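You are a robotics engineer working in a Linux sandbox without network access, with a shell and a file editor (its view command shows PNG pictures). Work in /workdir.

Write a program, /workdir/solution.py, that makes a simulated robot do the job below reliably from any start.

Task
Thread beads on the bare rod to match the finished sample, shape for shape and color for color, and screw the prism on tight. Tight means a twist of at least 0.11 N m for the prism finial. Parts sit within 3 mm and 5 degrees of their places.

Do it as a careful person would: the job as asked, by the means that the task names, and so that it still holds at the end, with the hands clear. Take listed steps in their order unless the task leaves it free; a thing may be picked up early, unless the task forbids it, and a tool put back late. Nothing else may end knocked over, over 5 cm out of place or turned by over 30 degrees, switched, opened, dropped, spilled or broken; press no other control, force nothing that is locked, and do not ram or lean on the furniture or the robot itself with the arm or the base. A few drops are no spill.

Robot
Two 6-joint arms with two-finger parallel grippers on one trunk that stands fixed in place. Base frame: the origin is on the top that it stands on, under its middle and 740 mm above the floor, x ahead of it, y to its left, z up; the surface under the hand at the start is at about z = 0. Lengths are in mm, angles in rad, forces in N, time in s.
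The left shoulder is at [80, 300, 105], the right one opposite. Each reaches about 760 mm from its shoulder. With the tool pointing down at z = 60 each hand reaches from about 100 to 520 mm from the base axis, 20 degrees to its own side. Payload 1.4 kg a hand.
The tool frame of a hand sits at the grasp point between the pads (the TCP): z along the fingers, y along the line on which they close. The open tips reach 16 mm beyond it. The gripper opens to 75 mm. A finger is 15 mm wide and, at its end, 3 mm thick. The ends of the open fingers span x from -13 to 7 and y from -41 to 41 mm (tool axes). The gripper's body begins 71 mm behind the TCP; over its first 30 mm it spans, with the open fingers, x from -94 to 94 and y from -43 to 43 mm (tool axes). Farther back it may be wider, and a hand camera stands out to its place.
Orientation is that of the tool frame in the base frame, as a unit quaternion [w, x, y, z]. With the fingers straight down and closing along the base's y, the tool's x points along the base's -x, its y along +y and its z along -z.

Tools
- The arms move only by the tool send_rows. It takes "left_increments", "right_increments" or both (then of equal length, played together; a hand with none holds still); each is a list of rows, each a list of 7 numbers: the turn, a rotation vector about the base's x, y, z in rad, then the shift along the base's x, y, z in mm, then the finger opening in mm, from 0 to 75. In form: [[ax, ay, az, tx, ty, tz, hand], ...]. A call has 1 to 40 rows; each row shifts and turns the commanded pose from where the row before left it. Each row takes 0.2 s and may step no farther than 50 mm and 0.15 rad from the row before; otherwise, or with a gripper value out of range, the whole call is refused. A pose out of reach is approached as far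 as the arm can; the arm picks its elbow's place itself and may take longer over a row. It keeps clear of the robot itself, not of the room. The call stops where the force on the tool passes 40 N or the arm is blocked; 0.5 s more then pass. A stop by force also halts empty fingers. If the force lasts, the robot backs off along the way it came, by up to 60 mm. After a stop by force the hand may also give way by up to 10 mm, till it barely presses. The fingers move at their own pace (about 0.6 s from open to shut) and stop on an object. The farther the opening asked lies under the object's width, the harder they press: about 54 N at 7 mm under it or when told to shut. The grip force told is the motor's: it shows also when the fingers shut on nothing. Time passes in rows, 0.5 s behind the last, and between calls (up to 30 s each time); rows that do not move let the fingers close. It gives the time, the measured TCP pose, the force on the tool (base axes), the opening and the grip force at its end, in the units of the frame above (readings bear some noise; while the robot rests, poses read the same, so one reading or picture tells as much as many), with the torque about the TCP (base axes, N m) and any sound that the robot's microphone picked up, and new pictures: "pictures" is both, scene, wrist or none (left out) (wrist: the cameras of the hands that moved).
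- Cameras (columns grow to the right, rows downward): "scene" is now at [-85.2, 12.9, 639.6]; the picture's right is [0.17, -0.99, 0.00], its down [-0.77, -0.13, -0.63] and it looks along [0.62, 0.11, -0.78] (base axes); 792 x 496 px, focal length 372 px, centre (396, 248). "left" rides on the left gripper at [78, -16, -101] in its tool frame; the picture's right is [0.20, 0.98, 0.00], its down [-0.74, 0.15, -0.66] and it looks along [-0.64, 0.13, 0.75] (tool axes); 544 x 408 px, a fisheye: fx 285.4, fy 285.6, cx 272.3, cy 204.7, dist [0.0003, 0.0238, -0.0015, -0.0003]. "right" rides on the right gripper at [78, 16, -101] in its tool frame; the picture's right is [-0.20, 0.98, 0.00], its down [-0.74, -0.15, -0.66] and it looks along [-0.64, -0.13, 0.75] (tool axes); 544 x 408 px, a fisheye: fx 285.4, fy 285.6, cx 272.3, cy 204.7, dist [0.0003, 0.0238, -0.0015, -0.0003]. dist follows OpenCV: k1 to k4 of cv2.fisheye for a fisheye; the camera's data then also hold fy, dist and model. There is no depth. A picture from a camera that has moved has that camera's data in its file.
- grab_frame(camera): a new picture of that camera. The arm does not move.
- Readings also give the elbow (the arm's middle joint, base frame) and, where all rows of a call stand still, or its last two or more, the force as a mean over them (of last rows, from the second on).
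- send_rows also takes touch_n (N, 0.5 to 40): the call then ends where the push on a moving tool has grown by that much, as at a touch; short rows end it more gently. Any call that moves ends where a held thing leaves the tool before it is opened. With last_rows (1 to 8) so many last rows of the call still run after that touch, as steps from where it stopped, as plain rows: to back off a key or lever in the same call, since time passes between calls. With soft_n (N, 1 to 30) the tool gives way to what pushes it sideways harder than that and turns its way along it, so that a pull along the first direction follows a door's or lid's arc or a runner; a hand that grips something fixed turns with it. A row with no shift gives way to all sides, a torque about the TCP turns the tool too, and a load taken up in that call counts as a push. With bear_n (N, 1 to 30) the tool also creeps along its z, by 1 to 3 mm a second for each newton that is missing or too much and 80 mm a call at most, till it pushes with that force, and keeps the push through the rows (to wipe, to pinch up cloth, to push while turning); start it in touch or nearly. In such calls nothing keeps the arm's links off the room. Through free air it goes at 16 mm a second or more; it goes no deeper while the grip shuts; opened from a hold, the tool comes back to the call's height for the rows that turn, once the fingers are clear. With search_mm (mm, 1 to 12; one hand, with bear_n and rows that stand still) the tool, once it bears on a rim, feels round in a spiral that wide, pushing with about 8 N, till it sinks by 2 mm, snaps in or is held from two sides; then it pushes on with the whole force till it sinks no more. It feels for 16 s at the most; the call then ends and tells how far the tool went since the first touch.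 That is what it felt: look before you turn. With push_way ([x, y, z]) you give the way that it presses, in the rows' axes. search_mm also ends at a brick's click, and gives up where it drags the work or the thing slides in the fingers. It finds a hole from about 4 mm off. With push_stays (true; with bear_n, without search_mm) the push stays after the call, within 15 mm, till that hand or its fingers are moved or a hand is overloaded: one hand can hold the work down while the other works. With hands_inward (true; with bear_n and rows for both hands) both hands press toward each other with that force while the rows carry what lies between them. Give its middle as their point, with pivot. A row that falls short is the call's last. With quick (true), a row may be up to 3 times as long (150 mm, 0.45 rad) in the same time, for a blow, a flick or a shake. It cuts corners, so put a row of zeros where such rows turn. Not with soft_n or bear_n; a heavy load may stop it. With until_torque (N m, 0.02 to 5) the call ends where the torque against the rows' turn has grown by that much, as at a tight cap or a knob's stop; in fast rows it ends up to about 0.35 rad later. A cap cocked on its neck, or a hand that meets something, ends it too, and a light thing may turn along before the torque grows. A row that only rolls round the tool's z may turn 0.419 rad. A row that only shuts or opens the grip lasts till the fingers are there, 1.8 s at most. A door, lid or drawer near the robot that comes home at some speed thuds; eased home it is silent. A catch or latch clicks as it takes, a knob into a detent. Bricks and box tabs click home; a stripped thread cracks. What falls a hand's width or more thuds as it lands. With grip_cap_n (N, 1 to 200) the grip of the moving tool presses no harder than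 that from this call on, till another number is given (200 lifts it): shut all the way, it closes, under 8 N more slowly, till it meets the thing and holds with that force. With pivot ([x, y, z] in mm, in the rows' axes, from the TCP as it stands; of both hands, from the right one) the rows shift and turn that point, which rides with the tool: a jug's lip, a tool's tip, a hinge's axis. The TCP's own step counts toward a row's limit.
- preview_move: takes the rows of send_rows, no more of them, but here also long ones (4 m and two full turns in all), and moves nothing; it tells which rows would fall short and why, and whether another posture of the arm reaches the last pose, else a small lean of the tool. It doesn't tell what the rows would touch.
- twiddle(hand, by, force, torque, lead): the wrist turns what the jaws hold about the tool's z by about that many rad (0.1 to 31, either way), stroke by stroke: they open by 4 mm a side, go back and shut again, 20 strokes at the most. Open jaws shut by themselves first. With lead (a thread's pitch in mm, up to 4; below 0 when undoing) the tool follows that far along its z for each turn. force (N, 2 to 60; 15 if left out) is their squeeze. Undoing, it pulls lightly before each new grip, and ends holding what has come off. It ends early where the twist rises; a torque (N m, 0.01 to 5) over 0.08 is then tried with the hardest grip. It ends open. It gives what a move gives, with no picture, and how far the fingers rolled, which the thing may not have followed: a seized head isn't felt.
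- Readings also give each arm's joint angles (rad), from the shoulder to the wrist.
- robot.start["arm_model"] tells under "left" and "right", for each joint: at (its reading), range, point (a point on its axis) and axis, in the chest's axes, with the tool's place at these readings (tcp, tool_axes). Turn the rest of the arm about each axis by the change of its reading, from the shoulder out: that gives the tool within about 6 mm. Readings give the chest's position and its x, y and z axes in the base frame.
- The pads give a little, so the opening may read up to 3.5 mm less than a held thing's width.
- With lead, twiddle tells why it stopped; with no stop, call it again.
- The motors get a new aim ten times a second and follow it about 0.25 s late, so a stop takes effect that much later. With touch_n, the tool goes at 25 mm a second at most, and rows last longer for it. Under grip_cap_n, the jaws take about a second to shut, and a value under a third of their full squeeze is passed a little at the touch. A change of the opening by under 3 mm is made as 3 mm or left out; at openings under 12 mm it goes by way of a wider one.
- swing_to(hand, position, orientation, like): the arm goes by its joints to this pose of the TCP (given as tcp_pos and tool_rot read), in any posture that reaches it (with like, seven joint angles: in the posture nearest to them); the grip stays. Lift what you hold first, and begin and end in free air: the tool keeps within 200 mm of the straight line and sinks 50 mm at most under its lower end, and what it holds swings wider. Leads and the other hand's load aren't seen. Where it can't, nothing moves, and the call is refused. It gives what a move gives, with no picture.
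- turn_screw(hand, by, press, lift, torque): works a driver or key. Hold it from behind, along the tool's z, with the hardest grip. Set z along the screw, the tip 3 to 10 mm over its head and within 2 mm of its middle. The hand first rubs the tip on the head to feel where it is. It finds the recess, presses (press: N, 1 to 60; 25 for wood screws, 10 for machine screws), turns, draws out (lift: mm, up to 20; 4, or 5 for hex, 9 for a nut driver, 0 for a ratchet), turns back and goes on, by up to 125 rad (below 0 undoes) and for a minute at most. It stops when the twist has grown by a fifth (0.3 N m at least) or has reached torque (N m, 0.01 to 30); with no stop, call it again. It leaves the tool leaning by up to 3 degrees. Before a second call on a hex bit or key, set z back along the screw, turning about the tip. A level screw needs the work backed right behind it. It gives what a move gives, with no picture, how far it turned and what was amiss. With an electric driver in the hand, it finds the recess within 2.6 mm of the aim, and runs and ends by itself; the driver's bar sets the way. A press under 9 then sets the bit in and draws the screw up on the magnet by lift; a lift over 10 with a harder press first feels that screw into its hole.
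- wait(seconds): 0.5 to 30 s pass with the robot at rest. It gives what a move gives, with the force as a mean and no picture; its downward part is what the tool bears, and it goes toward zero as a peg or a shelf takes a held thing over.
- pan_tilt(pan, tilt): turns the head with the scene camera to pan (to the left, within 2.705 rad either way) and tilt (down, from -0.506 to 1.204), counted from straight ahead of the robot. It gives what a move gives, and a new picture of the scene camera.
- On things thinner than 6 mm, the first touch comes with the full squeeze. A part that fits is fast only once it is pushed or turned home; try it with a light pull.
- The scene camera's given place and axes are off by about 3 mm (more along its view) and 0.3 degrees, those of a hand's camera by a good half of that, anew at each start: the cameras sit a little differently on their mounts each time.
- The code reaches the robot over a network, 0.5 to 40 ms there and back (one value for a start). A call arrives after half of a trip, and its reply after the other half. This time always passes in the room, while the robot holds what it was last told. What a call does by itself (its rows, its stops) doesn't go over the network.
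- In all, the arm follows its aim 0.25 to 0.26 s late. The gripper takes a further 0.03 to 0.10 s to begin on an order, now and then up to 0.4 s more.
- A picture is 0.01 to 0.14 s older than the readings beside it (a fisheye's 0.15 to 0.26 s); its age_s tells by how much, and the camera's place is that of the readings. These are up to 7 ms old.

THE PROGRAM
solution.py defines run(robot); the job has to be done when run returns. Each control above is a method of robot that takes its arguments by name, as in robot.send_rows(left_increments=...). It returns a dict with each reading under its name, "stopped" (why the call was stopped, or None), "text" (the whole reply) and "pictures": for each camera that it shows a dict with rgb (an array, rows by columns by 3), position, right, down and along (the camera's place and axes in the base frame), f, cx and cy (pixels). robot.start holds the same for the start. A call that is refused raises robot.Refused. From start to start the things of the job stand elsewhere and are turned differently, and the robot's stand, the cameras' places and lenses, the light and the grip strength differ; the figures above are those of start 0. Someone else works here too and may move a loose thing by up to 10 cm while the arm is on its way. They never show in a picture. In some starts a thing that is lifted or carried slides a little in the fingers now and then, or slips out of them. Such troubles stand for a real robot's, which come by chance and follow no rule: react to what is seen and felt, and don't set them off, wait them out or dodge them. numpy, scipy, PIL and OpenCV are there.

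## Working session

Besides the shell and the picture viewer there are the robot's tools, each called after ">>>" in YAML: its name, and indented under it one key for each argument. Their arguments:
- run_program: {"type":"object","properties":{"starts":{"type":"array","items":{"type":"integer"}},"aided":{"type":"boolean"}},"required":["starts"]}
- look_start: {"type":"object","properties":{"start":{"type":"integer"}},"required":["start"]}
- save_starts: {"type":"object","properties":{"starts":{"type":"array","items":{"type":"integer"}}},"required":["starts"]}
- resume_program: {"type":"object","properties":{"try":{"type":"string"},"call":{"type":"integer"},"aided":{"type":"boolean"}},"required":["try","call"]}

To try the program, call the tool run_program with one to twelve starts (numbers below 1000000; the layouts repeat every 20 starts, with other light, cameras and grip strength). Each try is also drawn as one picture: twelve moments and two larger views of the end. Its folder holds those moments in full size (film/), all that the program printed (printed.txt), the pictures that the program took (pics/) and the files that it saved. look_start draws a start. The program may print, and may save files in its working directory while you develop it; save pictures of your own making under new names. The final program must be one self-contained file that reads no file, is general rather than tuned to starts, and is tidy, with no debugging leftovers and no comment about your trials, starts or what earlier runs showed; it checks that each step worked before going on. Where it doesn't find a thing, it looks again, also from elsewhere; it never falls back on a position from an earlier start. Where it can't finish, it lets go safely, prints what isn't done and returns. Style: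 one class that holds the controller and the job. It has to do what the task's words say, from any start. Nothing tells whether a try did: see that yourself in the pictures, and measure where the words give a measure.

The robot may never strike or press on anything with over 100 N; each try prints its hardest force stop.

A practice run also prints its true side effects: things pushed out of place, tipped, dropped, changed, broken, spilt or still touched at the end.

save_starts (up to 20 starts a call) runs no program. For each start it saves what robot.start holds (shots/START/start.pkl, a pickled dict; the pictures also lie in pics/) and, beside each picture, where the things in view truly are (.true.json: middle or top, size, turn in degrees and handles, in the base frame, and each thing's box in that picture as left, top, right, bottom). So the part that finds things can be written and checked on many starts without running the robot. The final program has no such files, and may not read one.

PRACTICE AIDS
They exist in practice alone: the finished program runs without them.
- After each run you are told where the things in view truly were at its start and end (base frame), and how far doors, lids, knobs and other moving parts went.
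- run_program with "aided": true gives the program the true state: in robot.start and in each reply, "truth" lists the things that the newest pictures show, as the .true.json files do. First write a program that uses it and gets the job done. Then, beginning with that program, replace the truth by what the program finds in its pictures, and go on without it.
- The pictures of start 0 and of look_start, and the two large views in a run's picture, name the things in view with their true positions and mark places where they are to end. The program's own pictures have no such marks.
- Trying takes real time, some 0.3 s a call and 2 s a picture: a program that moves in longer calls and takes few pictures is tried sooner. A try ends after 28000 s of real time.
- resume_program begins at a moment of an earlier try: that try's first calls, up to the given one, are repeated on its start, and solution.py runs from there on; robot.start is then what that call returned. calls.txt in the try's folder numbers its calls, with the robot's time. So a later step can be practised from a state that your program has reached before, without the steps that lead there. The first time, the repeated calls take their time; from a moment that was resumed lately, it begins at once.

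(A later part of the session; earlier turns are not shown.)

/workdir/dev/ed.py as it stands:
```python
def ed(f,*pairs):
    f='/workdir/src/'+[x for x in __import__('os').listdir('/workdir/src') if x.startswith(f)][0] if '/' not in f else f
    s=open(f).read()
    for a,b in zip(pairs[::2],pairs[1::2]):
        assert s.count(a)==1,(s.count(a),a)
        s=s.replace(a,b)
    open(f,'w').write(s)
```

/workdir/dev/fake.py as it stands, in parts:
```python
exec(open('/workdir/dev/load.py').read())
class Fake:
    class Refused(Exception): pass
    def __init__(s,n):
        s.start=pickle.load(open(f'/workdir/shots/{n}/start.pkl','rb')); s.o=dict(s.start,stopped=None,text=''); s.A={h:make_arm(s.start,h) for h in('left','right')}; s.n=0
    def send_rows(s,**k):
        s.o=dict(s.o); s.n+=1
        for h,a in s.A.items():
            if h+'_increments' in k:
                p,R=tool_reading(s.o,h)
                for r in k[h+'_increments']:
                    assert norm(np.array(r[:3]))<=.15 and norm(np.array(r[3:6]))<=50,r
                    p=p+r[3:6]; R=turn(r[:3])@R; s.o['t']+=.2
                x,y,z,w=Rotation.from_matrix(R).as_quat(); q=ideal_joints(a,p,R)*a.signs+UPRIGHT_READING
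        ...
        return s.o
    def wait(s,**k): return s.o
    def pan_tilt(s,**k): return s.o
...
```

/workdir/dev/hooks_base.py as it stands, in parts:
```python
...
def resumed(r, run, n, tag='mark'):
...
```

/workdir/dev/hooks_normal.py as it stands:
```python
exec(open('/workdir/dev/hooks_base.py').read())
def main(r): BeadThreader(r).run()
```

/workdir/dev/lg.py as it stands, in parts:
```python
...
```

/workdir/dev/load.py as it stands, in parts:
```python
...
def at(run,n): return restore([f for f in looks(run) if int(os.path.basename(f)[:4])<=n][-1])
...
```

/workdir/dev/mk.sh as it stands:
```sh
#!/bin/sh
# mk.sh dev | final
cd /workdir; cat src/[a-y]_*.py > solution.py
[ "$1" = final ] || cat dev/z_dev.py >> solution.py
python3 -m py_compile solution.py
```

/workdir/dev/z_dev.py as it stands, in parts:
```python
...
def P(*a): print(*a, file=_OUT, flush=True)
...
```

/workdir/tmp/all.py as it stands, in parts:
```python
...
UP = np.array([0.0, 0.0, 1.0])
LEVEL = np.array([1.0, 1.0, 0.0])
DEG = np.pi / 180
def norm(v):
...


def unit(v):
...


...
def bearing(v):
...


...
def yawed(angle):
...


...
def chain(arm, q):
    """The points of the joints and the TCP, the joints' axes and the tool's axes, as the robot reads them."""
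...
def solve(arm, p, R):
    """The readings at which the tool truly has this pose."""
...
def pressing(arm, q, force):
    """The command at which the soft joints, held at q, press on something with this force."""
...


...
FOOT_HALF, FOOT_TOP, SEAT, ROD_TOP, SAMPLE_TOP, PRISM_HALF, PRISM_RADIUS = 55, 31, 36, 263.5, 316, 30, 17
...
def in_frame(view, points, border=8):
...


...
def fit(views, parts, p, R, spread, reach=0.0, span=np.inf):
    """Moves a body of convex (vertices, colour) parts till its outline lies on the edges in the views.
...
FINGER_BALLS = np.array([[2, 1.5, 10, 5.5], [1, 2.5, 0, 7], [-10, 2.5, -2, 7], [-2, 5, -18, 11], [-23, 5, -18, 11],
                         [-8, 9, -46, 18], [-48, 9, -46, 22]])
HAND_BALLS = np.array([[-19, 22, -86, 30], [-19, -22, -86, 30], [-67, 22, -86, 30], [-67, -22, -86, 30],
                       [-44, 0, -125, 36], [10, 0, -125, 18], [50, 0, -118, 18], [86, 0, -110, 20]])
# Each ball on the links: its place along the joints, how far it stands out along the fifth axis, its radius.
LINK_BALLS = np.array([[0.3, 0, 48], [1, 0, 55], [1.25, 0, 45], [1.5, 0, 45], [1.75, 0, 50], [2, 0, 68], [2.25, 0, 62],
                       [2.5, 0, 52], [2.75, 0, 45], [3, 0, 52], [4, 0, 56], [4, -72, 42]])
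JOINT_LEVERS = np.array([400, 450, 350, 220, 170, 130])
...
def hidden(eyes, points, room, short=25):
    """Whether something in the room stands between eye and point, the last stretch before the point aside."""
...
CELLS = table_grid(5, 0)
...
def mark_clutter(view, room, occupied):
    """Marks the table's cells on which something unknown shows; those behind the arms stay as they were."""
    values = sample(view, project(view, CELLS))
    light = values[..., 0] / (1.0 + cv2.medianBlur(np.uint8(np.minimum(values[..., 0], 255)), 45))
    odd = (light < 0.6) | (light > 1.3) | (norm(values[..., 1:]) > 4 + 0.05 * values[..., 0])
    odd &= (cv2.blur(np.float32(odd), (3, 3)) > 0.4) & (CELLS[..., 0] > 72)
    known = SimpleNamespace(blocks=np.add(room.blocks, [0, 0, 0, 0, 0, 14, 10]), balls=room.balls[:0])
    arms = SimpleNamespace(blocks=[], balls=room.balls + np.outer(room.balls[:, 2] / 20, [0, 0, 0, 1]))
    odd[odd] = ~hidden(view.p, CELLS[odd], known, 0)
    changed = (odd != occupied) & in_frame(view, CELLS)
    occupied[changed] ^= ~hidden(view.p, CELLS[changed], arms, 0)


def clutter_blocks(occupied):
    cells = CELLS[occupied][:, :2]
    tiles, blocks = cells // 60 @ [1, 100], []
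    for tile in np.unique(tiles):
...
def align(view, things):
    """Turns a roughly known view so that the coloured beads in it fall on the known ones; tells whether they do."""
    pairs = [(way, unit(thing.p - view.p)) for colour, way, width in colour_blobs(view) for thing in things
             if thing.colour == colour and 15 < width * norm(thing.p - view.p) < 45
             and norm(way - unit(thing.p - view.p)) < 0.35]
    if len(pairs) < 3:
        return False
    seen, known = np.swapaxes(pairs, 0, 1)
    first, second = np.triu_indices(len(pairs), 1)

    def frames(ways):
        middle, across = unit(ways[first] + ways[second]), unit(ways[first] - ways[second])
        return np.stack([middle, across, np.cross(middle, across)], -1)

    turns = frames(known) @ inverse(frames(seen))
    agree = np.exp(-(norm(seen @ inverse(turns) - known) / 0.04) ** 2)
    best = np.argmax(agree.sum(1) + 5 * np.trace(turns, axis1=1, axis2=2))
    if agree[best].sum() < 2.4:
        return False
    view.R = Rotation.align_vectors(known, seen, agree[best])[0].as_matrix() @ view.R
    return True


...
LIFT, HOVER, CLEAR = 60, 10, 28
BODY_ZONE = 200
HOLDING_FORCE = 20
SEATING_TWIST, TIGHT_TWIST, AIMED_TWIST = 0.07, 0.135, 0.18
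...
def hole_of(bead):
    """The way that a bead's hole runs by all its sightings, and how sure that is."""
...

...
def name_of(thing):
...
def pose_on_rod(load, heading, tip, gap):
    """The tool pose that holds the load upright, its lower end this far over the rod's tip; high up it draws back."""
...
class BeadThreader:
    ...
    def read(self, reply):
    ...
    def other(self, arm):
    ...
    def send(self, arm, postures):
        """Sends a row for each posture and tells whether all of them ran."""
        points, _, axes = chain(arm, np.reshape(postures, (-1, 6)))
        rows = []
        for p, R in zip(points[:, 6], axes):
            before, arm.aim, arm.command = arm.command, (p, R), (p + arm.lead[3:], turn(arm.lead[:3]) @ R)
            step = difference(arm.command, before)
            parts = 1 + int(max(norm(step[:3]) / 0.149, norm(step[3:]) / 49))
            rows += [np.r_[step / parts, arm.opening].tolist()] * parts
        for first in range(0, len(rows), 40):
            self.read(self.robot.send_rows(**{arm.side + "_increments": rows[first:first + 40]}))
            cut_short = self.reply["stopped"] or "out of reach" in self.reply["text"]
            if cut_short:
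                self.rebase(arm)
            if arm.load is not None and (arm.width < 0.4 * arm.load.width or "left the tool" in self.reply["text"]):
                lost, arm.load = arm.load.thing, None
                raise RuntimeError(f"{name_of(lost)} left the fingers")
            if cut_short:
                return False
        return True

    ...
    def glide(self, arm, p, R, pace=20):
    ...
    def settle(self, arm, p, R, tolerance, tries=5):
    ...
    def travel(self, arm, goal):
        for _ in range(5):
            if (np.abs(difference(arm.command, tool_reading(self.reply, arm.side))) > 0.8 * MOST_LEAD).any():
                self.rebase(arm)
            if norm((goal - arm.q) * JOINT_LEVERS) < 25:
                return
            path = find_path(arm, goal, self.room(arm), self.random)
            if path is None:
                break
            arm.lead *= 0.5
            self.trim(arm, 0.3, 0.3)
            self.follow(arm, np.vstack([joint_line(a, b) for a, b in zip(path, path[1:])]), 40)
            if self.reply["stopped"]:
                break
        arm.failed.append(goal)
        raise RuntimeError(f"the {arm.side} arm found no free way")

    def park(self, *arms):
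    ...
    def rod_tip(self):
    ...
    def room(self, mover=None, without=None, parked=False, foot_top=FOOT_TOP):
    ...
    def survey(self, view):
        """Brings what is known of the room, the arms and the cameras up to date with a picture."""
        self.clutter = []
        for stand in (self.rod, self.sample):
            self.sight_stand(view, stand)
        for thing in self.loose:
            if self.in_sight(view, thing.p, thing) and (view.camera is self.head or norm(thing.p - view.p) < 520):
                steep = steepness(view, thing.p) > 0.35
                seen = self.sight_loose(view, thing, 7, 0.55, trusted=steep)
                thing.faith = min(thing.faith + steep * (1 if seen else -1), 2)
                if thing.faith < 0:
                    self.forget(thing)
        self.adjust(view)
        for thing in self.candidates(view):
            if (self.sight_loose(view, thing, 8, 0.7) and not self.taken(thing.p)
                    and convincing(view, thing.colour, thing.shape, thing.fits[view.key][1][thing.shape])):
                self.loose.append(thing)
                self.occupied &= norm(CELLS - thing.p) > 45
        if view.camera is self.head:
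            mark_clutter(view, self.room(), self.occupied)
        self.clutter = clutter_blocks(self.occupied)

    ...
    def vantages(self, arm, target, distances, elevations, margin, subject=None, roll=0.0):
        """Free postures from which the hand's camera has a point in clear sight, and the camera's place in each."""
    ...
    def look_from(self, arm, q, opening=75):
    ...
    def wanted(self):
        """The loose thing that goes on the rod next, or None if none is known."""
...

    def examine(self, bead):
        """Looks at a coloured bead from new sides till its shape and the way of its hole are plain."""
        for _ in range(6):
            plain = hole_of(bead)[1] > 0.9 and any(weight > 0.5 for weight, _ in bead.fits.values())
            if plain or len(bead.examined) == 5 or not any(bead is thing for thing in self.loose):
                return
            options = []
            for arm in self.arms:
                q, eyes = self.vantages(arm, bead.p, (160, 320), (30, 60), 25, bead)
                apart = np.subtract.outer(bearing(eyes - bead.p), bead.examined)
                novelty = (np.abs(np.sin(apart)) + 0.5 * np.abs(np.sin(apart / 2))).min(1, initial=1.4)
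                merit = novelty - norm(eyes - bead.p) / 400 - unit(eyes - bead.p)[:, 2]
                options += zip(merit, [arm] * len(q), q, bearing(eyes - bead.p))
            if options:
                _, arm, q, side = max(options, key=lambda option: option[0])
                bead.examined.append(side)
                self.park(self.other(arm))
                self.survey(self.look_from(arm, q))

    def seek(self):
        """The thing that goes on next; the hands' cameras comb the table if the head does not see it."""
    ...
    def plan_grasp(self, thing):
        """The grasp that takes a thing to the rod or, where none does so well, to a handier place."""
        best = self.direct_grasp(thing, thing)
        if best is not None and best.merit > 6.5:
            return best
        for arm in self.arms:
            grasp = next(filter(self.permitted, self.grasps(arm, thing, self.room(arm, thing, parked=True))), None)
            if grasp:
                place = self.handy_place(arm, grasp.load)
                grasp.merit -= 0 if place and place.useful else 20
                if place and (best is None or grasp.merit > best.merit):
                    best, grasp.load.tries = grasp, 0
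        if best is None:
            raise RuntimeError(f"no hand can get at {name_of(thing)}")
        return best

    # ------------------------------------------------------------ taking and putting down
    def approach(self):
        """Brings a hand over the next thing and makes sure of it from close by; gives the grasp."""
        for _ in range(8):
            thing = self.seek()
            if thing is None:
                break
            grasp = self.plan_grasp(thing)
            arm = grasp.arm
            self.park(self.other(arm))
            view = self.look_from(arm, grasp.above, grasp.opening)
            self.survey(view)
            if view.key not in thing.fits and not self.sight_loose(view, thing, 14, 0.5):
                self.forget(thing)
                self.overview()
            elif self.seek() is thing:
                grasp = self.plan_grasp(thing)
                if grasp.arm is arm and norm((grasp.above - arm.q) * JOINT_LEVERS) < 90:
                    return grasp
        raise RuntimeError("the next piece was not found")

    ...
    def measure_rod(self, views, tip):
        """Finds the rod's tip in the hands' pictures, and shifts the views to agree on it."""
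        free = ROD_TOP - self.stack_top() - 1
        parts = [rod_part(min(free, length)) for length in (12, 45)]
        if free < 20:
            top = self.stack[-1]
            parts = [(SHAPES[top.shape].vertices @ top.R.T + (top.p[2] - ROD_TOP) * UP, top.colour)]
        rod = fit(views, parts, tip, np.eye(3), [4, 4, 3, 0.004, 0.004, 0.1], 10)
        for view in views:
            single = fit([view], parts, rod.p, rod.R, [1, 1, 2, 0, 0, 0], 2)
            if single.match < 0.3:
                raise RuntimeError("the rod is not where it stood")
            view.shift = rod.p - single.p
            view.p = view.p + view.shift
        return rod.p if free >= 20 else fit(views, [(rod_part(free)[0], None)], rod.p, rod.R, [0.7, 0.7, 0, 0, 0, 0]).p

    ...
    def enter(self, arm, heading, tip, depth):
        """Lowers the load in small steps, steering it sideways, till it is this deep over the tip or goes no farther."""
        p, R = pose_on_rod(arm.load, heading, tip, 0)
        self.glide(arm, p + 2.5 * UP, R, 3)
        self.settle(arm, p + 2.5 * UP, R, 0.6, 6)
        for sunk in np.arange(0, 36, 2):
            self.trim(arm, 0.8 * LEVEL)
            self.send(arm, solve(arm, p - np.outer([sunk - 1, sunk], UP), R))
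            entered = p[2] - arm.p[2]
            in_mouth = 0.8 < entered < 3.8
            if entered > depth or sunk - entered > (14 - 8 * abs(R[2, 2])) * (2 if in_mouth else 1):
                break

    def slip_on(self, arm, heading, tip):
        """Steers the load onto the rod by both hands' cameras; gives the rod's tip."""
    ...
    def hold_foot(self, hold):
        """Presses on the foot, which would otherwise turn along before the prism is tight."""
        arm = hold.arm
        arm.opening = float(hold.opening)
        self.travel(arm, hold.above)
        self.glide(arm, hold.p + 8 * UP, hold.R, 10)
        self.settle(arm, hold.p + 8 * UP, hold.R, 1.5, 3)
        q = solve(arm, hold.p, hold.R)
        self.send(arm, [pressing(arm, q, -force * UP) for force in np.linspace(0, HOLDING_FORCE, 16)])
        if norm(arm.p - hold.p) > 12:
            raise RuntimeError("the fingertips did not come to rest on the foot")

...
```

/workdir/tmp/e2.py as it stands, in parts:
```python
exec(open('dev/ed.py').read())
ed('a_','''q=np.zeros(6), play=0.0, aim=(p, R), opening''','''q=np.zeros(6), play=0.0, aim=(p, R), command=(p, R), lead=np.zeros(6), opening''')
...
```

```bash
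cd /workdir && cat > tmp/stall2.py <<'E'
exec(open('dev/load.py').read())
import re
np.set_printoptions(precision=1)
for run in sorted(glob.glob('runs/030*')):
    L=pickle.load(open(run+'/log.pkl','rb')); lines=open(run+'/out.txt').read().split('\n'); out=[]
    for i,l in enumerate(lines):
        m=re.match(r'\[(\d+)\] ENTER None \[(.*)\] h (.*)',l)
        if m:
            n=int(m[1]); d=np.array(m[2].split(),float); h=np.radians(float(m[3]))
            side='left' if 'left_increments' in L[n-1][1] else 'right'
            R=yawed(-h); k=L[n+3]; r=np.array(k[1][side+'_increments'])[:,3:6].sum(0)
            if r[2]<-1: out.append(f"{r[2]:.0f}/{k[2][side+'_tcp_pos'][2]-L[n-1][2][side+'_tcp_pos'][2]:.0f}{(R@k[2][side+'_force']).round()}")
    print(run[-2:],' '.join(out))
j,v=at('030_start30',689); a=j.arms[0]
for F in np.eye(3): print(F, chain(a,pressing(a,a.q,F))[0][6]-chain(a,a.q)[0][6])
E
python3 tmp/stall2.py
```

```text
30 -40/-40[ 1. -0.  0.] -34/-34[ 0. -1.  0.] -30/-49[-0. -0.  1.] -40/-39[ 1. -0.  1.] -42/-42[ 1. -0.  1.] -42/-40[ 0. -0. -1.] -42/-43[1. 0. 0.] -44/-43[-0. -1.  0.] -42/-42[-0. -0. -0.] -25/-26[1. 0. 0.]
32 -40/-39[ 1. -0. -0.] -42/-40[ 1. -0.  0.] -42/-39[ 2. -1.  0.] -44/-44[ 1.  1. -0.] -42/-41[-1.  0.  1.] -44/-43[1. 0. 0.] -38/-41[1. 1. 1.] -40/-32[ 0. -0.  1.] -42/-42[ 1. -1.  1.] -23/-22[-0.  1. -2.]
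36 -38/-44[-1.  0. -1.] -42/-41[ 0.  0. -0.] -42/-43[1. 0. 0.] -42/-41[ 0. -0.  0.] -42/-42[ 1. -1.  1.] -42/-42[1. 0. 0.] -40/-38[0. 0. 0.] -42/-41[ 0. -1. -0.] -38/-39[ 1. -1.  0.] -25/-26[1. 0. 1.]
39 -42/-41[ 1.  1. -0.] -42/-42[-1. -0. -0.] -42/-41[-1. -0. -0.] -38/-40[ 0. -0.  1.] -40/-41[0. 0. 0.] -42/-40[ 0. -0.  0.] -42/-43[0. 0. 0.] -30/-12[-4. -1.  4.] -42/-42[ 1.  0. -0.] -25/-26[0. 1. 0.]
42 -42/-41[ 1. -0.  1.] -30/-37[ 1. -0. -0.] -40/-40[ 0. -0.  0.] -41/-43[-0.  0. -0.] -40/-39[ 0. -0.  2.] -40/-39[ 1. -1. -0.] -34/-41[0. 0. 0.] -42/-42[ 1. -0. -1.] -41/-43[-0. -0. -0.]
46 -42/-43[1. 0. 1.] -42/-41[ 1. -1. -0.] -44/-44[0. 0. 0.] -42/-43[-0. -1.  0.] -42/-42[1. 1. 1.] -42/-41[1. 1. 2.] -38/-38[ 0. -1.  1.] -42/-44[ 1.  1. -0.] -42/-40[ 0. -0.  0.] -25/-22[-0.  2.  1.]
48 -36/-44[ 1. -1.  1.] -36/-35[2. 2. 0.] -44/-42[1. 0. 1.] -42/-41[ 1.  1. -0.] -42/-42[0. 1. 0.] -42/-42[0. 0. 0.] -46/-45[ 0. -0. -1.] -40/-40[-0.  0.  0.] -42/-41[0. 1. 1.] -25/-26[ 0. -0.  0.]
51 -44/-43[ 1. -1.  0.] -42/-44[ 1.  1. -0.] -44/-42[ 1. -1. -1.] -40/-42[ 1. -0.  0.] -44/-44[-1. -0. -1.] -32/-39[-0.  0.  0.] -44/-43[ 0. -0.  1.] -34/-41[ 0. -1. -1.] -44/-44[ 2.  0. -0.] -23/-24[ 0. -1. -1.]
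[1. 0. 0.] [4.6 0.3 2.4]
[0. 1. 0.] [0.2 4.  0.6]
[0. 0. 1.] [2.3 0.6 4. ]
```

```bash
cd /workdir && cp -r src src_bak30 && cat > tmp/e1.py <<'E'
exec(open('dev/ed.py').read())
ed('c_',
"[-8, 9, -46, 18], [-48, 9, -46, 22]])","[-8, 9, -46, 18], [-48, 9, -46, 22], [-4, 4, -66, 14]])",
"""                       [-44, 0, -125, 36], [10""","""                       [-80, 26, -68, 16], [-80, -26, -68, 16],
                       [-44, 0, -125, 36], [10""",
"[2.75, 0, 45]","[2.75, 0, 52]")
ed('d_',
"""    arms = SimpleNamespace(blocks=[], balls=room.balls + np.outer(room.balls[:, 2] / 20, [0, 0, 0, 1]))
    odd[odd] = ~hidden(view.p, CELLS[odd], known, 0)
    changed = (odd != occupied) & in_frame(view, CELLS)
    occupied[changed] ^= ~hidden(view.p, CELLS[changed], arms, 0)
""","""    odd[odd] = ~hidden(view.p, CELLS[odd], known, 0)
    height, radius = room.balls[:, 2:].T
    for cells, size in ((odd & ~occupied, radius + height / 20),
                        (~odd & occupied, radius * np.minimum(1, 0.45 + height / 600))):
        cells &= in_frame(view, CELLS)
        arms = SimpleNamespace(blocks=[], balls=np.c_[room.balls[:, :3], size])
        occupied[cells] ^= ~hidden(view.p, CELLS[cells], arms, 0)
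""")
ed('f_',
'''Sends a row for each posture and tells whether all of them ran."""''','''Sends a row for each posture and tells whether all of them ran freely."""''',
"""                return False
        return True

    def trim""","""                return False
        return "leant on" not in self.reply["text"]

    def trim""",
"""            if self.reply["stopped"]:
                break
""","""            if self.reply["stopped"] or ("leant on" in self.reply["text"] and goal is not arm.parked):
                break
""",
"""                self.loose.append(thing)
                self.occupied &= norm(CELLS - thing.p) > 45
""","""                self.loose.append(thing)
        for thing in self.loose:
            if list(thing.fits) == [view.key]:
                self.occupied &= norm(CELLS - thing.p) > 45
""")
ed('g_',
'''    def examine(self, bead):
        """Looks at a coloured bead from new sides till its shape and the way of its hole are plain."""
        for _ in range(6):
            plain = hole_of(bead)[1] > 0.9 and any(weight > 0.5 for weight, _ in bead.fits.values())
            if plain or len(bead.examined) == 5 or not any(bead is thing for thing in self.loose):
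                return
            options = []
            for arm in self.arms:
                q, eyes = self.vantages(arm, bead.p, (160, 320), (30, 60), 25, bead)
                apart = np.subtract.outer(bearing(eyes - bead.p), bead.examined)
                novelty = (np.abs(np.sin(apart)) + 0.5 * np.abs(np.sin(apart / 2))).min(1, initial=1.4)
                merit = novelty - norm(eyes - bead.p) / 400 - unit(eyes - bead.p)[:, 2]
                options += zip(merit, [arm] * len(q), q, bearing(eyes - bead.p))
            if options:
                _, arm, q, side = max(options, key=lambda option: option[0])
                bead.examined.append(side)
                self.park(self.other(arm))
                self.survey(self.look_from(arm, q))
''','''    def look_at(self, thing):
        """Looks at a loose thing from close by, and from a new side."""
        options = []
        for arm in self.arms:
            q, eyes = self.vantages(arm, thing.p, (160, 320), (30, 60), 25, thing)
            apart = np.subtract.outer(bearing(eyes - thing.p), thing.examined)
            novelty = (np.abs(np.sin(apart)) + 0.5 * np.abs(np.sin(apart / 2))).min(1, initial=1.4)
            merit = novelty - norm(eyes - thing.p) / 400 - unit(eyes - thing.p)[:, 2]
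            options += zip(merit, [arm] * len(q), q, bearing(eyes - thing.p))
        if options:
            _, arm, q, side = max(options, key=lambda option: option[0])
            thing.examined.append(side)
            self.park(self.other(arm))
            self.survey(self.look_from(arm, q))

    def examine(self, bead):
        """Looks at a coloured bead till its shape and the way of its hole are plain."""
        for _ in range(6):
            plain = hole_of(bead)[1] > 0.9 and any(weight > 0.5 for weight, _ in bead.fits.values())
            if plain or len(bead.examined) >= 5 or not any(bead is thing for thing in self.loose):
                return
            self.look_at(bead)
''',
'''or, where none does so well, to a handier place."""''','''or, where none does so well, to a handier place; or None."""''',
"""        if best is None:
            raise RuntimeError(f"no hand can get at {name_of(thing)}")
        return best
""","""        return best
""",
"""        for _ in range(8):
            thing = self.seek()
            if thing is None:
                break
            grasp = self.plan_grasp(thing)
            arm = grasp.arm
            self.park(self.other(arm))
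            view = self.look_from(arm, grasp.above, grasp.opening)
""","""        for attempt in range(8):
            thing = self.seek()
            if thing is None:
                break
            grasp = self.plan_grasp(thing)
            if grasp is None:
                self.look_at(thing)
                raise RuntimeError(f"no hand can get at {name_of(thing)}")
            arm, posture = grasp.arm, grasp.above
            self.park(self.other(arm))
            view = self.look_from(arm, posture, grasp.opening)
""",
"""            elif self.seek() is thing:
                grasp = self.plan_grasp(thing)
                if grasp.arm is arm and norm((grasp.above - arm.q) * JOINT_LEVERS) < 90:
                    return grasp
""","""            elif (self.seek() if attempt < 4 else self.wanted()) is thing:
                grasp = self.plan_grasp(thing)
                if grasp and grasp.arm is arm and norm((grasp.above - arm.q) * JOINT_LEVERS) < 90:
                    return grasp
                if attempt in (2, 3):
                    arm.failed.append(posture)
""",
"""        rod = fit(views, parts, tip, np.eye(3), [4, 4, 3, 0.004, 0.004, 0.1], 10)
""","""        rod = fit(views, parts, tip * LEVEL + ROD_TOP * UP, np.eye(3), [4, 4, 0, 0.004, 0.004, 0.1], 10)
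        rod = fit(views, parts, rod.p, rod.R, [3, 3, 2, 0.004, 0.004, 0.1], 2)
""",
"""        for sunk in np.arange(0, 36, 2):
            self.trim(arm, 0.8 * LEVEL)
            self.send(arm, solve(arm, p - np.outer([sunk - 1, sunk], UP), R))
            entered = p[2] - arm.p[2]
            in_mouth = 0.8 < entered < 3.8
            if entered > depth or sunk - entered > (14 - 8 * abs(R[2, 2])) * (2 if in_mouth else 1):
                break
""","""        sunk, entered, push = -2, -2, np.zeros(3)
        while entered < depth and sunk - entered < 14 - 8 * abs(R[2, 2]) and push[2] > -ENTERING_FORCE:
            if entered > 0.8 and sunk - entered > 3:
                push += 0.4 * LEVEL * np.clip(self.reply[arm.side + "_force"], -2, 2) - 0.5 * UP
            else:
                sunk += 2
                self.trim(arm, 0.8 * LEVEL * (push[2] == 0))
            self.send(arm, 2 * [pressing(arm, solve(arm, p - sunk * UP, R), push)])
            entered = p[2] - arm.p[2]
        self.send(arm, solve(arm, p - (entered + 2) * UP, R))
""",
'''Lowers the load in small steps, steering it sideways, till it is this deep over the tip or goes no farther."""''',
'''Lowers the load till it is this deep over the tip; where it sticks in its mouth, pushes straight down."""''',
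"norm(arm.p - hold.p) > 12","norm(arm.p - hold.p + 7 * UP) > 18")
ed('f_',"HOLDING_FORCE = 20","ENTERING_FORCE, HOLDING_FORCE = 3, 20")
E
python3 tmp/e1.py && cat > tmp/rodre.py <<'E'
exec(open('dev/load.py').read())
import re
np.set_printoptions(precision=1)
for run in sorted(glob.glob('runs/030*')):
    out=[]
    for l in open(run+'/out.txt'):
        m=re.match(r'\[(\d+)\]   rod \[([^]]*)\] \[([^]]*)\]',l)
        if m:
            j,v=at(run[5:],int(m[1])); r=np.array(m[2].split(),float); t=r-np.array(m[3].split(),float)
            try: d=j.measure_rod(v,t)-r
            except RuntimeError: out.append(f'{m[1]}:FAIL'); continue
            if np.abs(d).max()>(0.5 if len(v)>1 else 3): out.append(f'{m[1]}/{len(v)}:{d}')
    print(run[-2:],out)
E
python3 tmp/rodre.py
```

```text
30 []
32 []
36 []
39 []
42 []
46 ['122/2:[0.1 0.1 1. ]', '226/2:[0.  0.1 0.6]']
48 ['201/2:[ 0.2 -0.3  6.4]', '219/2:[ 0.1 -0.2  6.6]', '237/2:[-0.1 -0.1  9.6]', '255/2:[ 0.  -0.2  9.2]', '275/2:[-0.  -0.   6.6]', '306/2:[ 0.  -0.2  8.6]']
51 []
```

```bash
cd /workdir && cat > dev/hooks.py <<'E'
exec(open('/workdir/dev/hooks_base.py').read())
def main(r):
    j = resumed(r, '030_start30', 689, 'look'); arm = j.arms[0]; load = arm.load; tip = j.rod_tip(); h = 10 * DEG
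    for i in range(8):
        tip = j.slip_on(arm, h, tip); P('SLIPPED', i)
        j.glide(arm, *pose_on_rod(load, h, tip, HOVER), 5); j.settle(arm, *pose_on_rod(load, h, tip, HOVER), 3, 3)
E
sh dev/mk.sh dev; (timeout 550 python3 tmp/plan2.py > tmp/plan2.out 2>&1 &) ; sleep 200; cat tmp/plan2.out
```

```text
0 694.0 [256.  45.] l200:221/84 l214:220/83 l175:206/87 r66:224/88 r79:205/86 r76:208/81 | l 100 r30 l53 g18 o60 | r 110 r33 l52 g18 o60
1 696.0 [318.   8.] l203:211/84 l212:209/86 l214:212/80 r190:221/84 r179:210/90 r207:212/82 | l 110 r29 l54 g20 o60 | r 110 r23 l55 g16 o60
2 746.0 [346. -15.] l201:211/78 l206:209/80 l207:214/85 r242:221/78 r238:210/84 r272:208/86 | l 110 r24 l56 g16 o60 | r 110 r28 l55 g17 o60
3 758.0 [153. -72.] l24:199/135 l21:212/151 l18:184/152 r167:222/99 r190:210/126 r- | l 100 r29 l55 g18 o60 | r 80 r30 l53 g17 o60
4 744.0 [ 288. -181.] l- l33:181/101 l25:212/98 r327:208/92 r229:215/94 r369:203/89 | l 100 r30 l55 g19 o60 | r 80 r33 l54 g20 o60
5 664.0 [ 389. -171.] l- l77:221/87 l97:204/84 r313:216/80 r292:212/84 r284:210/87 | l 100 r8 l60 g3 o60 | r 100 r31 l52 g18 o60
6 752.0 [271.  47.] l214:221/80 l229:207/90 l197:206/88 r83:224/84 r89:210/79 r83:204/86 | l 100 r30 l53 g18 o60 | r 110 r28 l53 g17 o60
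7 704.0 [361.  74.] l315:211/74 l328:207/82 l326:214/81 r- r168:206/94 r143:203/90 | l 110 r29 l54 g20 o60 | r 100 r35 l52 g21 o60
8 758.0 [379.  61.] l312:219/80 l325:207/80 l322:206/89 r- r194:206/91 r185:216/84 | l 110 r35 l55 g18 o60 | r 100 r29 l53 g18 o60
9 706.0 [335.  23.] l242:211/80 l247:209/82 l254:212/76 r189:221/80 r177:210/86 r201:208/89 | l 110 r33 l54 g18 o60 | r 110 r28 l55 g19 o60
10 712.0 [331. 379.] l69:258/52 l60:238/54 l71:263/70 r- r- r- | l 100 r49 l58 g10 o28 | r - NOHOLD
11 734.0 [299.  42.] l239:211/88 l241:209/90 l250:198/89 r121:221/88 r120:211/79 r117:212/86 | l 100 r25 l55 g17 o60 | r 110 r27 l55 g17 o60
12 642.0 [ 215. -107.] l24:199/127 l21:212/128 l21:214/118 r248:210/90 r257:220/80 r- | l 110 r32 l53 g18 o60 | r 80 r27 l55 g18 o60
13 742.0 [345.   3.] l228:211/78 l228:209/81 l232:214/86 r220:221/78 r219:210/84 r239:208/87 | l 110 r29 l54 g20 o60 | r 110 r24 l55 g17 o60
14 714.0 [312.  75.] l286:211/83 l308:209/86 l282:206/87 r93:224/87 r84:210/89 r87:212/82 | l 100 r32 l53 g19 o60 | r 100 r31 l52 g16 o60
15 758.0 [340.   8.] l230:211/79 l228:209/82 l236:212/75 r212:221/79 r207:210/85 r227:208/88 | l 110 r32 l53 g19 o60 | r 110 r28 l53 g17 o60
16 756.0 [315. -32.] l132:211/84 l153:209/87 l155:212/80 r237:221/84 r242:210/90 r270:212/83 | l 110 r31 l53 g18 o60 | r 100 r22 l55 g16 o60
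17 744.0 [465. -28.] l- l286:207/92 l298:204/80 r- r294:216/76 r297:208/81 | l 100 r33 l52 g19 o60 | r 100 r26 l54 g15 o60
18 750.0 [286.   7.] l154:200/96 l191:207/87 l185:198/92 r164:224/81 r153:211/83 r166:204/83 | l 100 r28 l55 g18 o60 | r 110 r32 l54 g21 o60
19 754.0 [311. -19.] l146:211/85 l172:209/88 l168:205/83 r218:221/85 r219:213/73 r241:212/84 | l 110 r25 l56 g16 o60 | r 110 r29 l55 g18 o60
```

>>> resume_program:
  try: "030_start30"
  call: 689
  aided: true

```text
start 30: the program ran to its end; ended at 908 s after 133 calls; force stops 0; side effects: stone bead is still touched; picture: runs/031_start30/film.png
truly, at the start (base frame, mm): marble foot middle [323.0, 370.0, 132.0], turned -25.0 degrees; flat onyx bead middle [154.0, -254.0, 7.0], turned -44.0 degrees; round amethyst bead middle [282.0, -109.0, 14.0], turned -164.0 degrees; flat moonstone bead middle [479.0, -122.0, 7.0], turned -12.0 degrees; faceted lapis bead middle [203.0, 179.0, 13.0], turned 92.0 degrees; cube amber bead middle [187.0, 93.0, 11.0], turned 107.0 degrees; barrel jade bead middle [151.0, -62.0, 13.0], turned -30.0 degrees; flat moonstone bead middle [61.0, 155.0, 7.0], turned 158.0 degrees; round rose quartz bead middle [497.0, -30.0, 14.0], turned 78.0 degrees; cube lapis bead middle [354.0, 144.0, 11.0], turned -3.0 degrees; faceted amethyst bead middle [205.0, -90.0, 13.0], turned -3.0 degrees; prism finial middle [245.0, -1.0, 17.0], turned -53.0 degrees; square post middle [342.0, -420.0, 14.0], turned 4.0 degrees; medium ring cone middle [262.0, -355.0, 34.0], turned -90.0 degrees; barrel amber bead middle [273.0, 189.0, 13.0], turned -53.0 degrees; bangle bar middle [422.0, -460.0, 23.0], turned -88.0 degrees
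truly, at the end (base frame, mm): marble foot middle [323.0, 370.0, 132.0], turned -25.0 degrees; flat onyx bead middle [324.0, 370.0, 43.0], turned 97.0 degrees; round amethyst bead middle [323.0, 371.0, 64.0], turned -104.0 degrees; flat moonstone bead middle [323.0, 370.0, 85.0], turned 52.0 degrees; faceted lapis bead middle [323.0, 370.0, 105.0], turned 62.0 degrees; cube amber bead middle [323.0, 370.0, 128.0], turned -124.0 degrees; barrel jade bead middle [324.0, 371.0, 152.0], turned 51.0 degrees; flat moonstone bead middle [324.0, 370.0, 172.0], turned 119.0 degrees; round rose quartz bead middle [325.0, 370.0, 288.0], turned 122.0 degrees; cube lapis bead middle [354.0, 144.0, 11.0], turned -3.0 degrees; faceted amethyst bead middle [205.0, -90.0, 13.0], turned -3.0 degrees; prism finial middle [245.0, -1.0, 17.0], turned -53.0 degrees; barrel amber bead middle [273.0, 189.0, 13.0], turned -53.0 degrees; finished sample middle [552.0, 117.0, 158.0], turned -98.0 degrees; supply carton middle [607.0, 490.0, 40.0], turned -86.0 degrees; round jade bead middle [354.0, -68.0, 14.0], turned -154.0 degrees
```

```bash
cd /workdir && grep 'ENTER\|SLIPPED\|!!' runs/031_start30/out.txt; python3 dev/lg.py 031_start30 690 740 | cut -c1-110
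```

```text
[701] ENTER None [-0.6 -0.1 -7.6] h 10
SLIPPED 0
[715] ENTER None [ -0.5  -0.2 -10.7] h 10
SLIPPED 1
[730] ENTER None [ -0.8  -0.  -10.1] h 10
SLIPPED 2
[752] ENTER None [ -1.2  -0.4 -11.7] h 10
SLIPPED 3
[767] ENTER None [-1.1 -0.1 -9. ] h 10
SLIPPED 4
[784] ENTER None [ -1.   -0.3 -10.4] h 10
SLIPPED 5
[802] ENTER None [-1.2 -0.8 -9.4] h 10
SLIPPED 6
[818] ENTER None [ -1.2  -0.2 -14. ] h 10
SLIPPED 7
690 wait {'seconds': 0.5}
691 grab_frame {'camera': 'left'}
692 grab_frame {'camera': 'right'}
693 796.9 l 8 [ 1.8  0.2 -6.5] 0.0 -> [323.9, 368.9, 279.5] F [0.7, 0.7, -1.1] T [-0.05, 0.03, -0.03] w 29.4 4
694 797.6 l 1 [-0.5  0.4  1. ] 0.0 -> [324.4, 370.3, 279.5] F [0.2, -0.1, -0.6] T [-0.03, 0.0, 0.02] w 29.4 40
695 798.3 l 1 [-0.9 -0.7  1. ] 0.0 -> [323.4, 369.8, 280.0] F [-0.2, -0.3, -1.3] T [0.03, -0.05, 0.0] w 29.4 4
696 799.3 l 2 [-0.1 -0.3 -2.5] 0.0 -> [323.3, 369.6, 279.0] F [0.6, -0.4, -0.9] T [-0.04, 0.02, -0.02] w 29.4 
697 800.2 l 2 [-0.  -0.2 -2. ] 0.0 -> [323.3, 369.3, 275.8] F [0.2, -0.5, 0.7] T [-0.01, 0.07, 0.01] w 29.4 40
698 801.1 l 2 [-0.1  0.1 -2. ] 0.0 -> [323.4, 369.1, 275.7] F [-0.3, -0.6, 0.7] T [0.0, 0.01, 0.02] w 29.4 40.
699 802.0 l 2 [-0.1  0.2 -2. ] 0.0 -> [323.1, 369.6, 275.5] F [-1.5, 0.1, 1.5] T [0.0, 0.07, 0.0] w 29.4 40.4 
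700 803.0 l 2 [-4.  -0.3 -3.5] 0.0 -> [321.6, 368.6, 270.8] F [0.1, 0.7, -0.7] T [-0.01, -0.03, -0.01] w 29.4 
701 803.7 l 1 [4.  0.3 0.1] 0.0 -> [322.6, 369.6, 270.6] F [-1.0, 0.6, 0.2] T [0.01, -0.01, 0.03] w 29.4 40.8 
702 wait {'seconds': 0.5}
703 grab_frame {'camera': 'left'}
704 grab_frame {'camera': 'right'}
705 807.1 l 9 [-0.   0.  19.3] 0.0 -> [323.5, 369.3, 287.6] F [-0.1, 0.3, -0.3] T [0.01, 0.01, -0.02] w 29.4 4
706 wait {'seconds': 0.5}
707 grab_frame {'camera': 'left'}
708 grab_frame {'camera': 'right'}
709 810.6 l 9 [ 0.   0.  -7.2] 0.0 -> [323.2, 369.2, 281.0] F [0.1, 0.5, -0.6] T [-0.04, -0.02, -0.01] w 29.4 
710 811.5 l 2 [ 0.   0.2 -2.5] 0.0 -> [323.5, 368.7, 278.4] F [0.3, 1.3, -0.6] T [0.03, 0.03, -0.02] w 29.4 40
711 812.5 l 2 [-0.2  0.6 -2. ] 0.0 -> [322.4, 369.6, 276.9] F [0.5, 0.5, 0.6] T [0.02, -0.02, 0.03] w 29.4 40.
712 813.4 l 2 [ 0.6 -0.1 -2. ] 0.0 -> [322.7, 369.1, 275.5] F [-0.6, 0.4, 0.6] T [0.0, -0.01, 0.02] w 29.4 40.
713 814.3 l 2 [ 0.4  0.3 -2. ] 0.0 -> [321.8, 368.9, 273.7] F [0.4, -0.2, 0.6] T [-0.01, 0.01, -0.01] w 29.4 4
714 815.3 l 2 [ 1.1  0.4 -2. ] 0.0 -> [322.5, 369.6, 270.6] F [-1.2, 0.4, 0.0] T [0.04, 0.01, 0.02] w 29.4 40.
715 816.0 l 1 [-0.   0.  -1.9] 0.0 -> [322.5, 369.7, 267.9] F [0.3, 0.3, 0.5] T [-0.02, 0.04, 0.03] w 29.4 40.
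716 wait {'seconds': 0.5}
717 grab_frame {'camera': 'left'}
718 grab_frame {'camera': 'right'}
719 819.4 l 9 [ 0.3  0.1 19.7] 0.0 -> [325.5, 370.2, 288.4] F [0.5, -0.3, -1.3] T [0.03, -0.03, -0.02] w 29.4 
720 wait {'seconds': 0.5}
721 grab_frame {'camera': 'left'}
722 grab_frame {'camera': 'right'}
723 823.1 l 10 [-0.7 -0.2 -7.6] 0.0 -> [324.9, 369.1, 280.9] F [0.4, 0.2, -0.4] T [-0.03, -0.01, -0.04] w 29.4
724 823.9 l 1 [-1.7  0.1 -0.2] 0.0 -> [323.3, 369.6, 281.2] F [-0.1, 0.6, -0.5] T [0.01, 0.0, 0.0] w 29.4 39.7
725 824.8 l 2 [-0.4 -0.3 -2.5] 0.0 -> [322.3, 369.4, 278.7] F [0.5, -0.3, 0.0] T [-0.01, 0.03, 0.0] w 29.4 40.
726 825.7 l 2 [ 0.4 -0.1 -2. ] 0.0 -> [322.9, 369.4, 276.5] F [1.0, 0.3, 0.3] T [0.01, 0.01, 0.06] w 29.4 40.5
727 826.7 l 2 [-0.1 -0.1 -2. ] 0.0 -> [322.4, 369.7, 275.5] F [-1.1, -0.1, 0.9] T [-0.01, 0.03, -0.03] w 29.4 
728 827.6 l 2 [ 0.3 -0.3 -2. ] 0.0 -> [322.4, 369.0, 275.4] F [-0.9, -0.9, 1.2] T [0.0, -0.01, 0.02] w 29.4 40
729 828.5 l 2 [-2.9 -1.8 -3.4] 0.0 -> [321.3, 368.3, 270.7] F [1.0, 1.1, -0.5] T [0.02, 0.01, 0.01] w 29.4 40.
730 829.2 l 1 [ 2.9  1.8 -0.2] 0.0 -> [322.1, 368.8, 268.1] F [0.5, 0.3, 0.4] T [-0.02, 0.06, 0.05] w 29.4 40.
731 wait {'seconds': 0.5}
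732 grab_frame {'camera': 'left'}
733 grab_frame {'camera': 'right'}
734 832.9 l 10 [ 0.1 -0.  19.6] 0.0 -> [323.6, 369.0, 287.4] F [0.2, -0.5, -1.2] T [-0.02, -0.01, -0.01] w 29.
735 wait {'seconds': 0.5}
736 grab_frame {'camera': 'left'}
737 grab_frame {'camera': 'right'}
738 836.0 l 7 [ 0.3  0.4 -8. ] 0.0 -> [323.8, 369.7, 279.8] F [0.8, -0.5, -0.1] T [0.03, -0.01, -0.04] w 29.4 
739 836.7 l 1 [-0.6 -0.   0.3] 0.0 -> [323.7, 369.7, 279.8] F [0.6, 0.3, 0.1] T [-0.03, 0.02, -0.04] w 29.4 39
740 837.4 l 1 [-0.5 -0.   0.3] 0.0 -> [323.8, 369.5, 279.8] F [0.2, -0.1, -0.9] T [0.0, 0.04, 0.02] w 29.4 40.
```

```bash
cd /workdir && cp dev/hooks_normal.py dev/hooks.py && sh dev/mk.sh final && awk 'length>120{print FILENAME":"FNR": "$0}' src/*.py; python3 -m pyflakes solution.py 2>&1 | head; python3 -m pycodestyle --max-line-length=120 solution.py 2>&1 | head -30; for f in src/*; do echo $f; tail -c 60 $f | od -c | tail -3; done
```

```text
src/a_geometry.py:119:         q=np.zeros(6), play=0.0, aim=(p, R), command=(p, R), lead=np.zeros(6), opening=75.0, width=75.0, load=None, failed=[])
src/b_outline.py:10:     return SimpleNamespace(vertices=lathe(half + [(r, -z) for r, z in half], sides), sides=sides, tilts=np.r_[0, tilts] * DEG,
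src/b_outline.py:16:     "round": bead_shape([(np.sqrt(15.55 ** 2 - z * z), z) for z in (0, 3, 5.8, 8.4, 10.7, 12.6, 14)], 32, range(33, 91)),
src/b_outline.py:42:     radii = angles * np.polyval([*picture["dist"][::-1], 1], np.minimum(angles, 1.4) ** 2) if "dist" in picture else None
src/c_paths.py:55:         return in_batches(lambda some: clearance(arm, some, room, width, tips_down), q.reshape(-1, 6), 200).reshape(q.shape[:-1])
src/c_paths.py:87:         target = ends.T @ random.dirichlet([0.5, 0.5]) + min(1, attempt / 20) * random.normal([0, -0.3, -0.2, -0.3, 0, 0], 0.5)
src/d_finding.py:32:     return {colour: (saturation > (0.12 if colour == "pink" else 0.18)) & (off.argmin(-1) == i) & (off[..., i] < 25 * DEG)
src/d_finding.py:131:     return max((fit([view], [(NUT, "brass"), (GLASS, None)], nut - NUT_MIDDLE * axes[:, 2], axes, [3, 3, 3, 0, 0, 0.2], reach)
src/d_finding.py:238:                                 [SimpleNamespace(colour=colour, scores={**scores, shape: max(scores.values())}, shape=shape)] + above))
src/e_calibration.py:61:                 J[np.arange(len(index)), :, edges[-1] + 2 * index + axis] = (misses(k, x + 1e-4 * spread * nudge) - miss) / 1e-4
src/f_job.py:52:     return SimpleNamespace(thing=thing, p=(thing.p - p) @ R, R=axes, rest_axes=axes, lean=np.arctan2(-R[2, 0], -R[2, 2]),
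src/f_job.py:53:                            size=PRISM_HALF if thing.kind == "prism" else 17, width=22 if by_nut else extent(thing, R[:, 1]),
src/f_job.py:266:             fits = {shape: fit_loose_bead(view, thing.colour, base, shape, axes, reach) for shape in shapes_of(thing.colour)}
src/f_job.py:309:         return any(norm(p - thing.p) < (18 if thing.kind == "bead" else 30) for thing in [self.rod, self.sample] + self.loose)
src/f_job.py:321:                 yield make_thing("prism", colour, p - NUT_MIDDLE * UP) if colour == "brass" else make_thing("bead", colour, p)
src/f_job.py:351:             self.sample = next((make_thing("stand", None, f.p, f.R) for f in feet if f.beaded and not f.bare), self.sample)
src/g_handling.py:74:         """For tool poses at the table: the postures above them, and a merit that is -inf where the way down is barred."""
src/g_handling.py:91:         heading, lean, offset = combinations(headings, leans * DEG, [0, NUT_MIDDLE - 2] if thing.kind == "prism" else [0])
src/g_handling.py:258:         part = NUT if thing.kind == "prism" else SHAPES[thing.shape].vertices, thing.colour if thing.colour in HUES else None
src/g_handling.py:322:             if len(q) and self.shows_on_rod(self.look_from(arm, q[np.argmin(norm(eyes - piece.p) + eyes[:, 2])]), piece):
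src/g_handling.py:390:         room.balls = arm_balls(strokes.arm, strokes.postures[::2], 75)[:, :len(LINK_BALLS) + len(HAND_BALLS)].reshape(-1, 4)
src/g_handling.py:500:                 self.send(hold.arm, [pressing(hold.arm, hold.arm.q, -force * UP) for force in np.linspace(HOLDING_FORCE, 0, 12)])
python3.13: No module named pyflakes
python3.13: No module named pycodestyle
src/a_geometry.py
0000040   a   r   m   .   s   i   d   e   )   [   0   ]       -       p
0000060   o   i   n   t   s   [   6   ]   )  \n  \n  \n
0000074
src/b_outline.py
0000040   )       -       0   .   1       *       c   h   a   n   g   e
0000060   [   6   ]       *   *       2   )  \n  \n  \n
0000074
src/c_paths.py
0000040   r   o   o   m   .   b   a   l   l   s   )       <       0   )
0000060   )   .   a   n   y   (   -   1   )  \n  \n  \n
0000074
src/d_finding.py
0000040   d       i   n       b   e   a   d   s   )       >       0   .
0000060   2       e   l   s   e       [   ]  \n  \n  \n
0000074
src/e_calibration.py
0000040   c   e   s   )   :  \n                                   t   h
0000060   i   n   g   .   p       =       p  \n  \n  \n
0000074
src/f_job.py
0000040   s   a   m   p   l   e       c   o   u   l   d       n   o   t
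0000060       b   e       r   e   a   d   "   )  \n  \n
0000074
src/g_handling.py
0000040           B   e   a   d   T   h   r   e   a   d   e   r   (   r
0000060   o   b   o   t   )   .   r   u   n   (   )  \n
0000074
```

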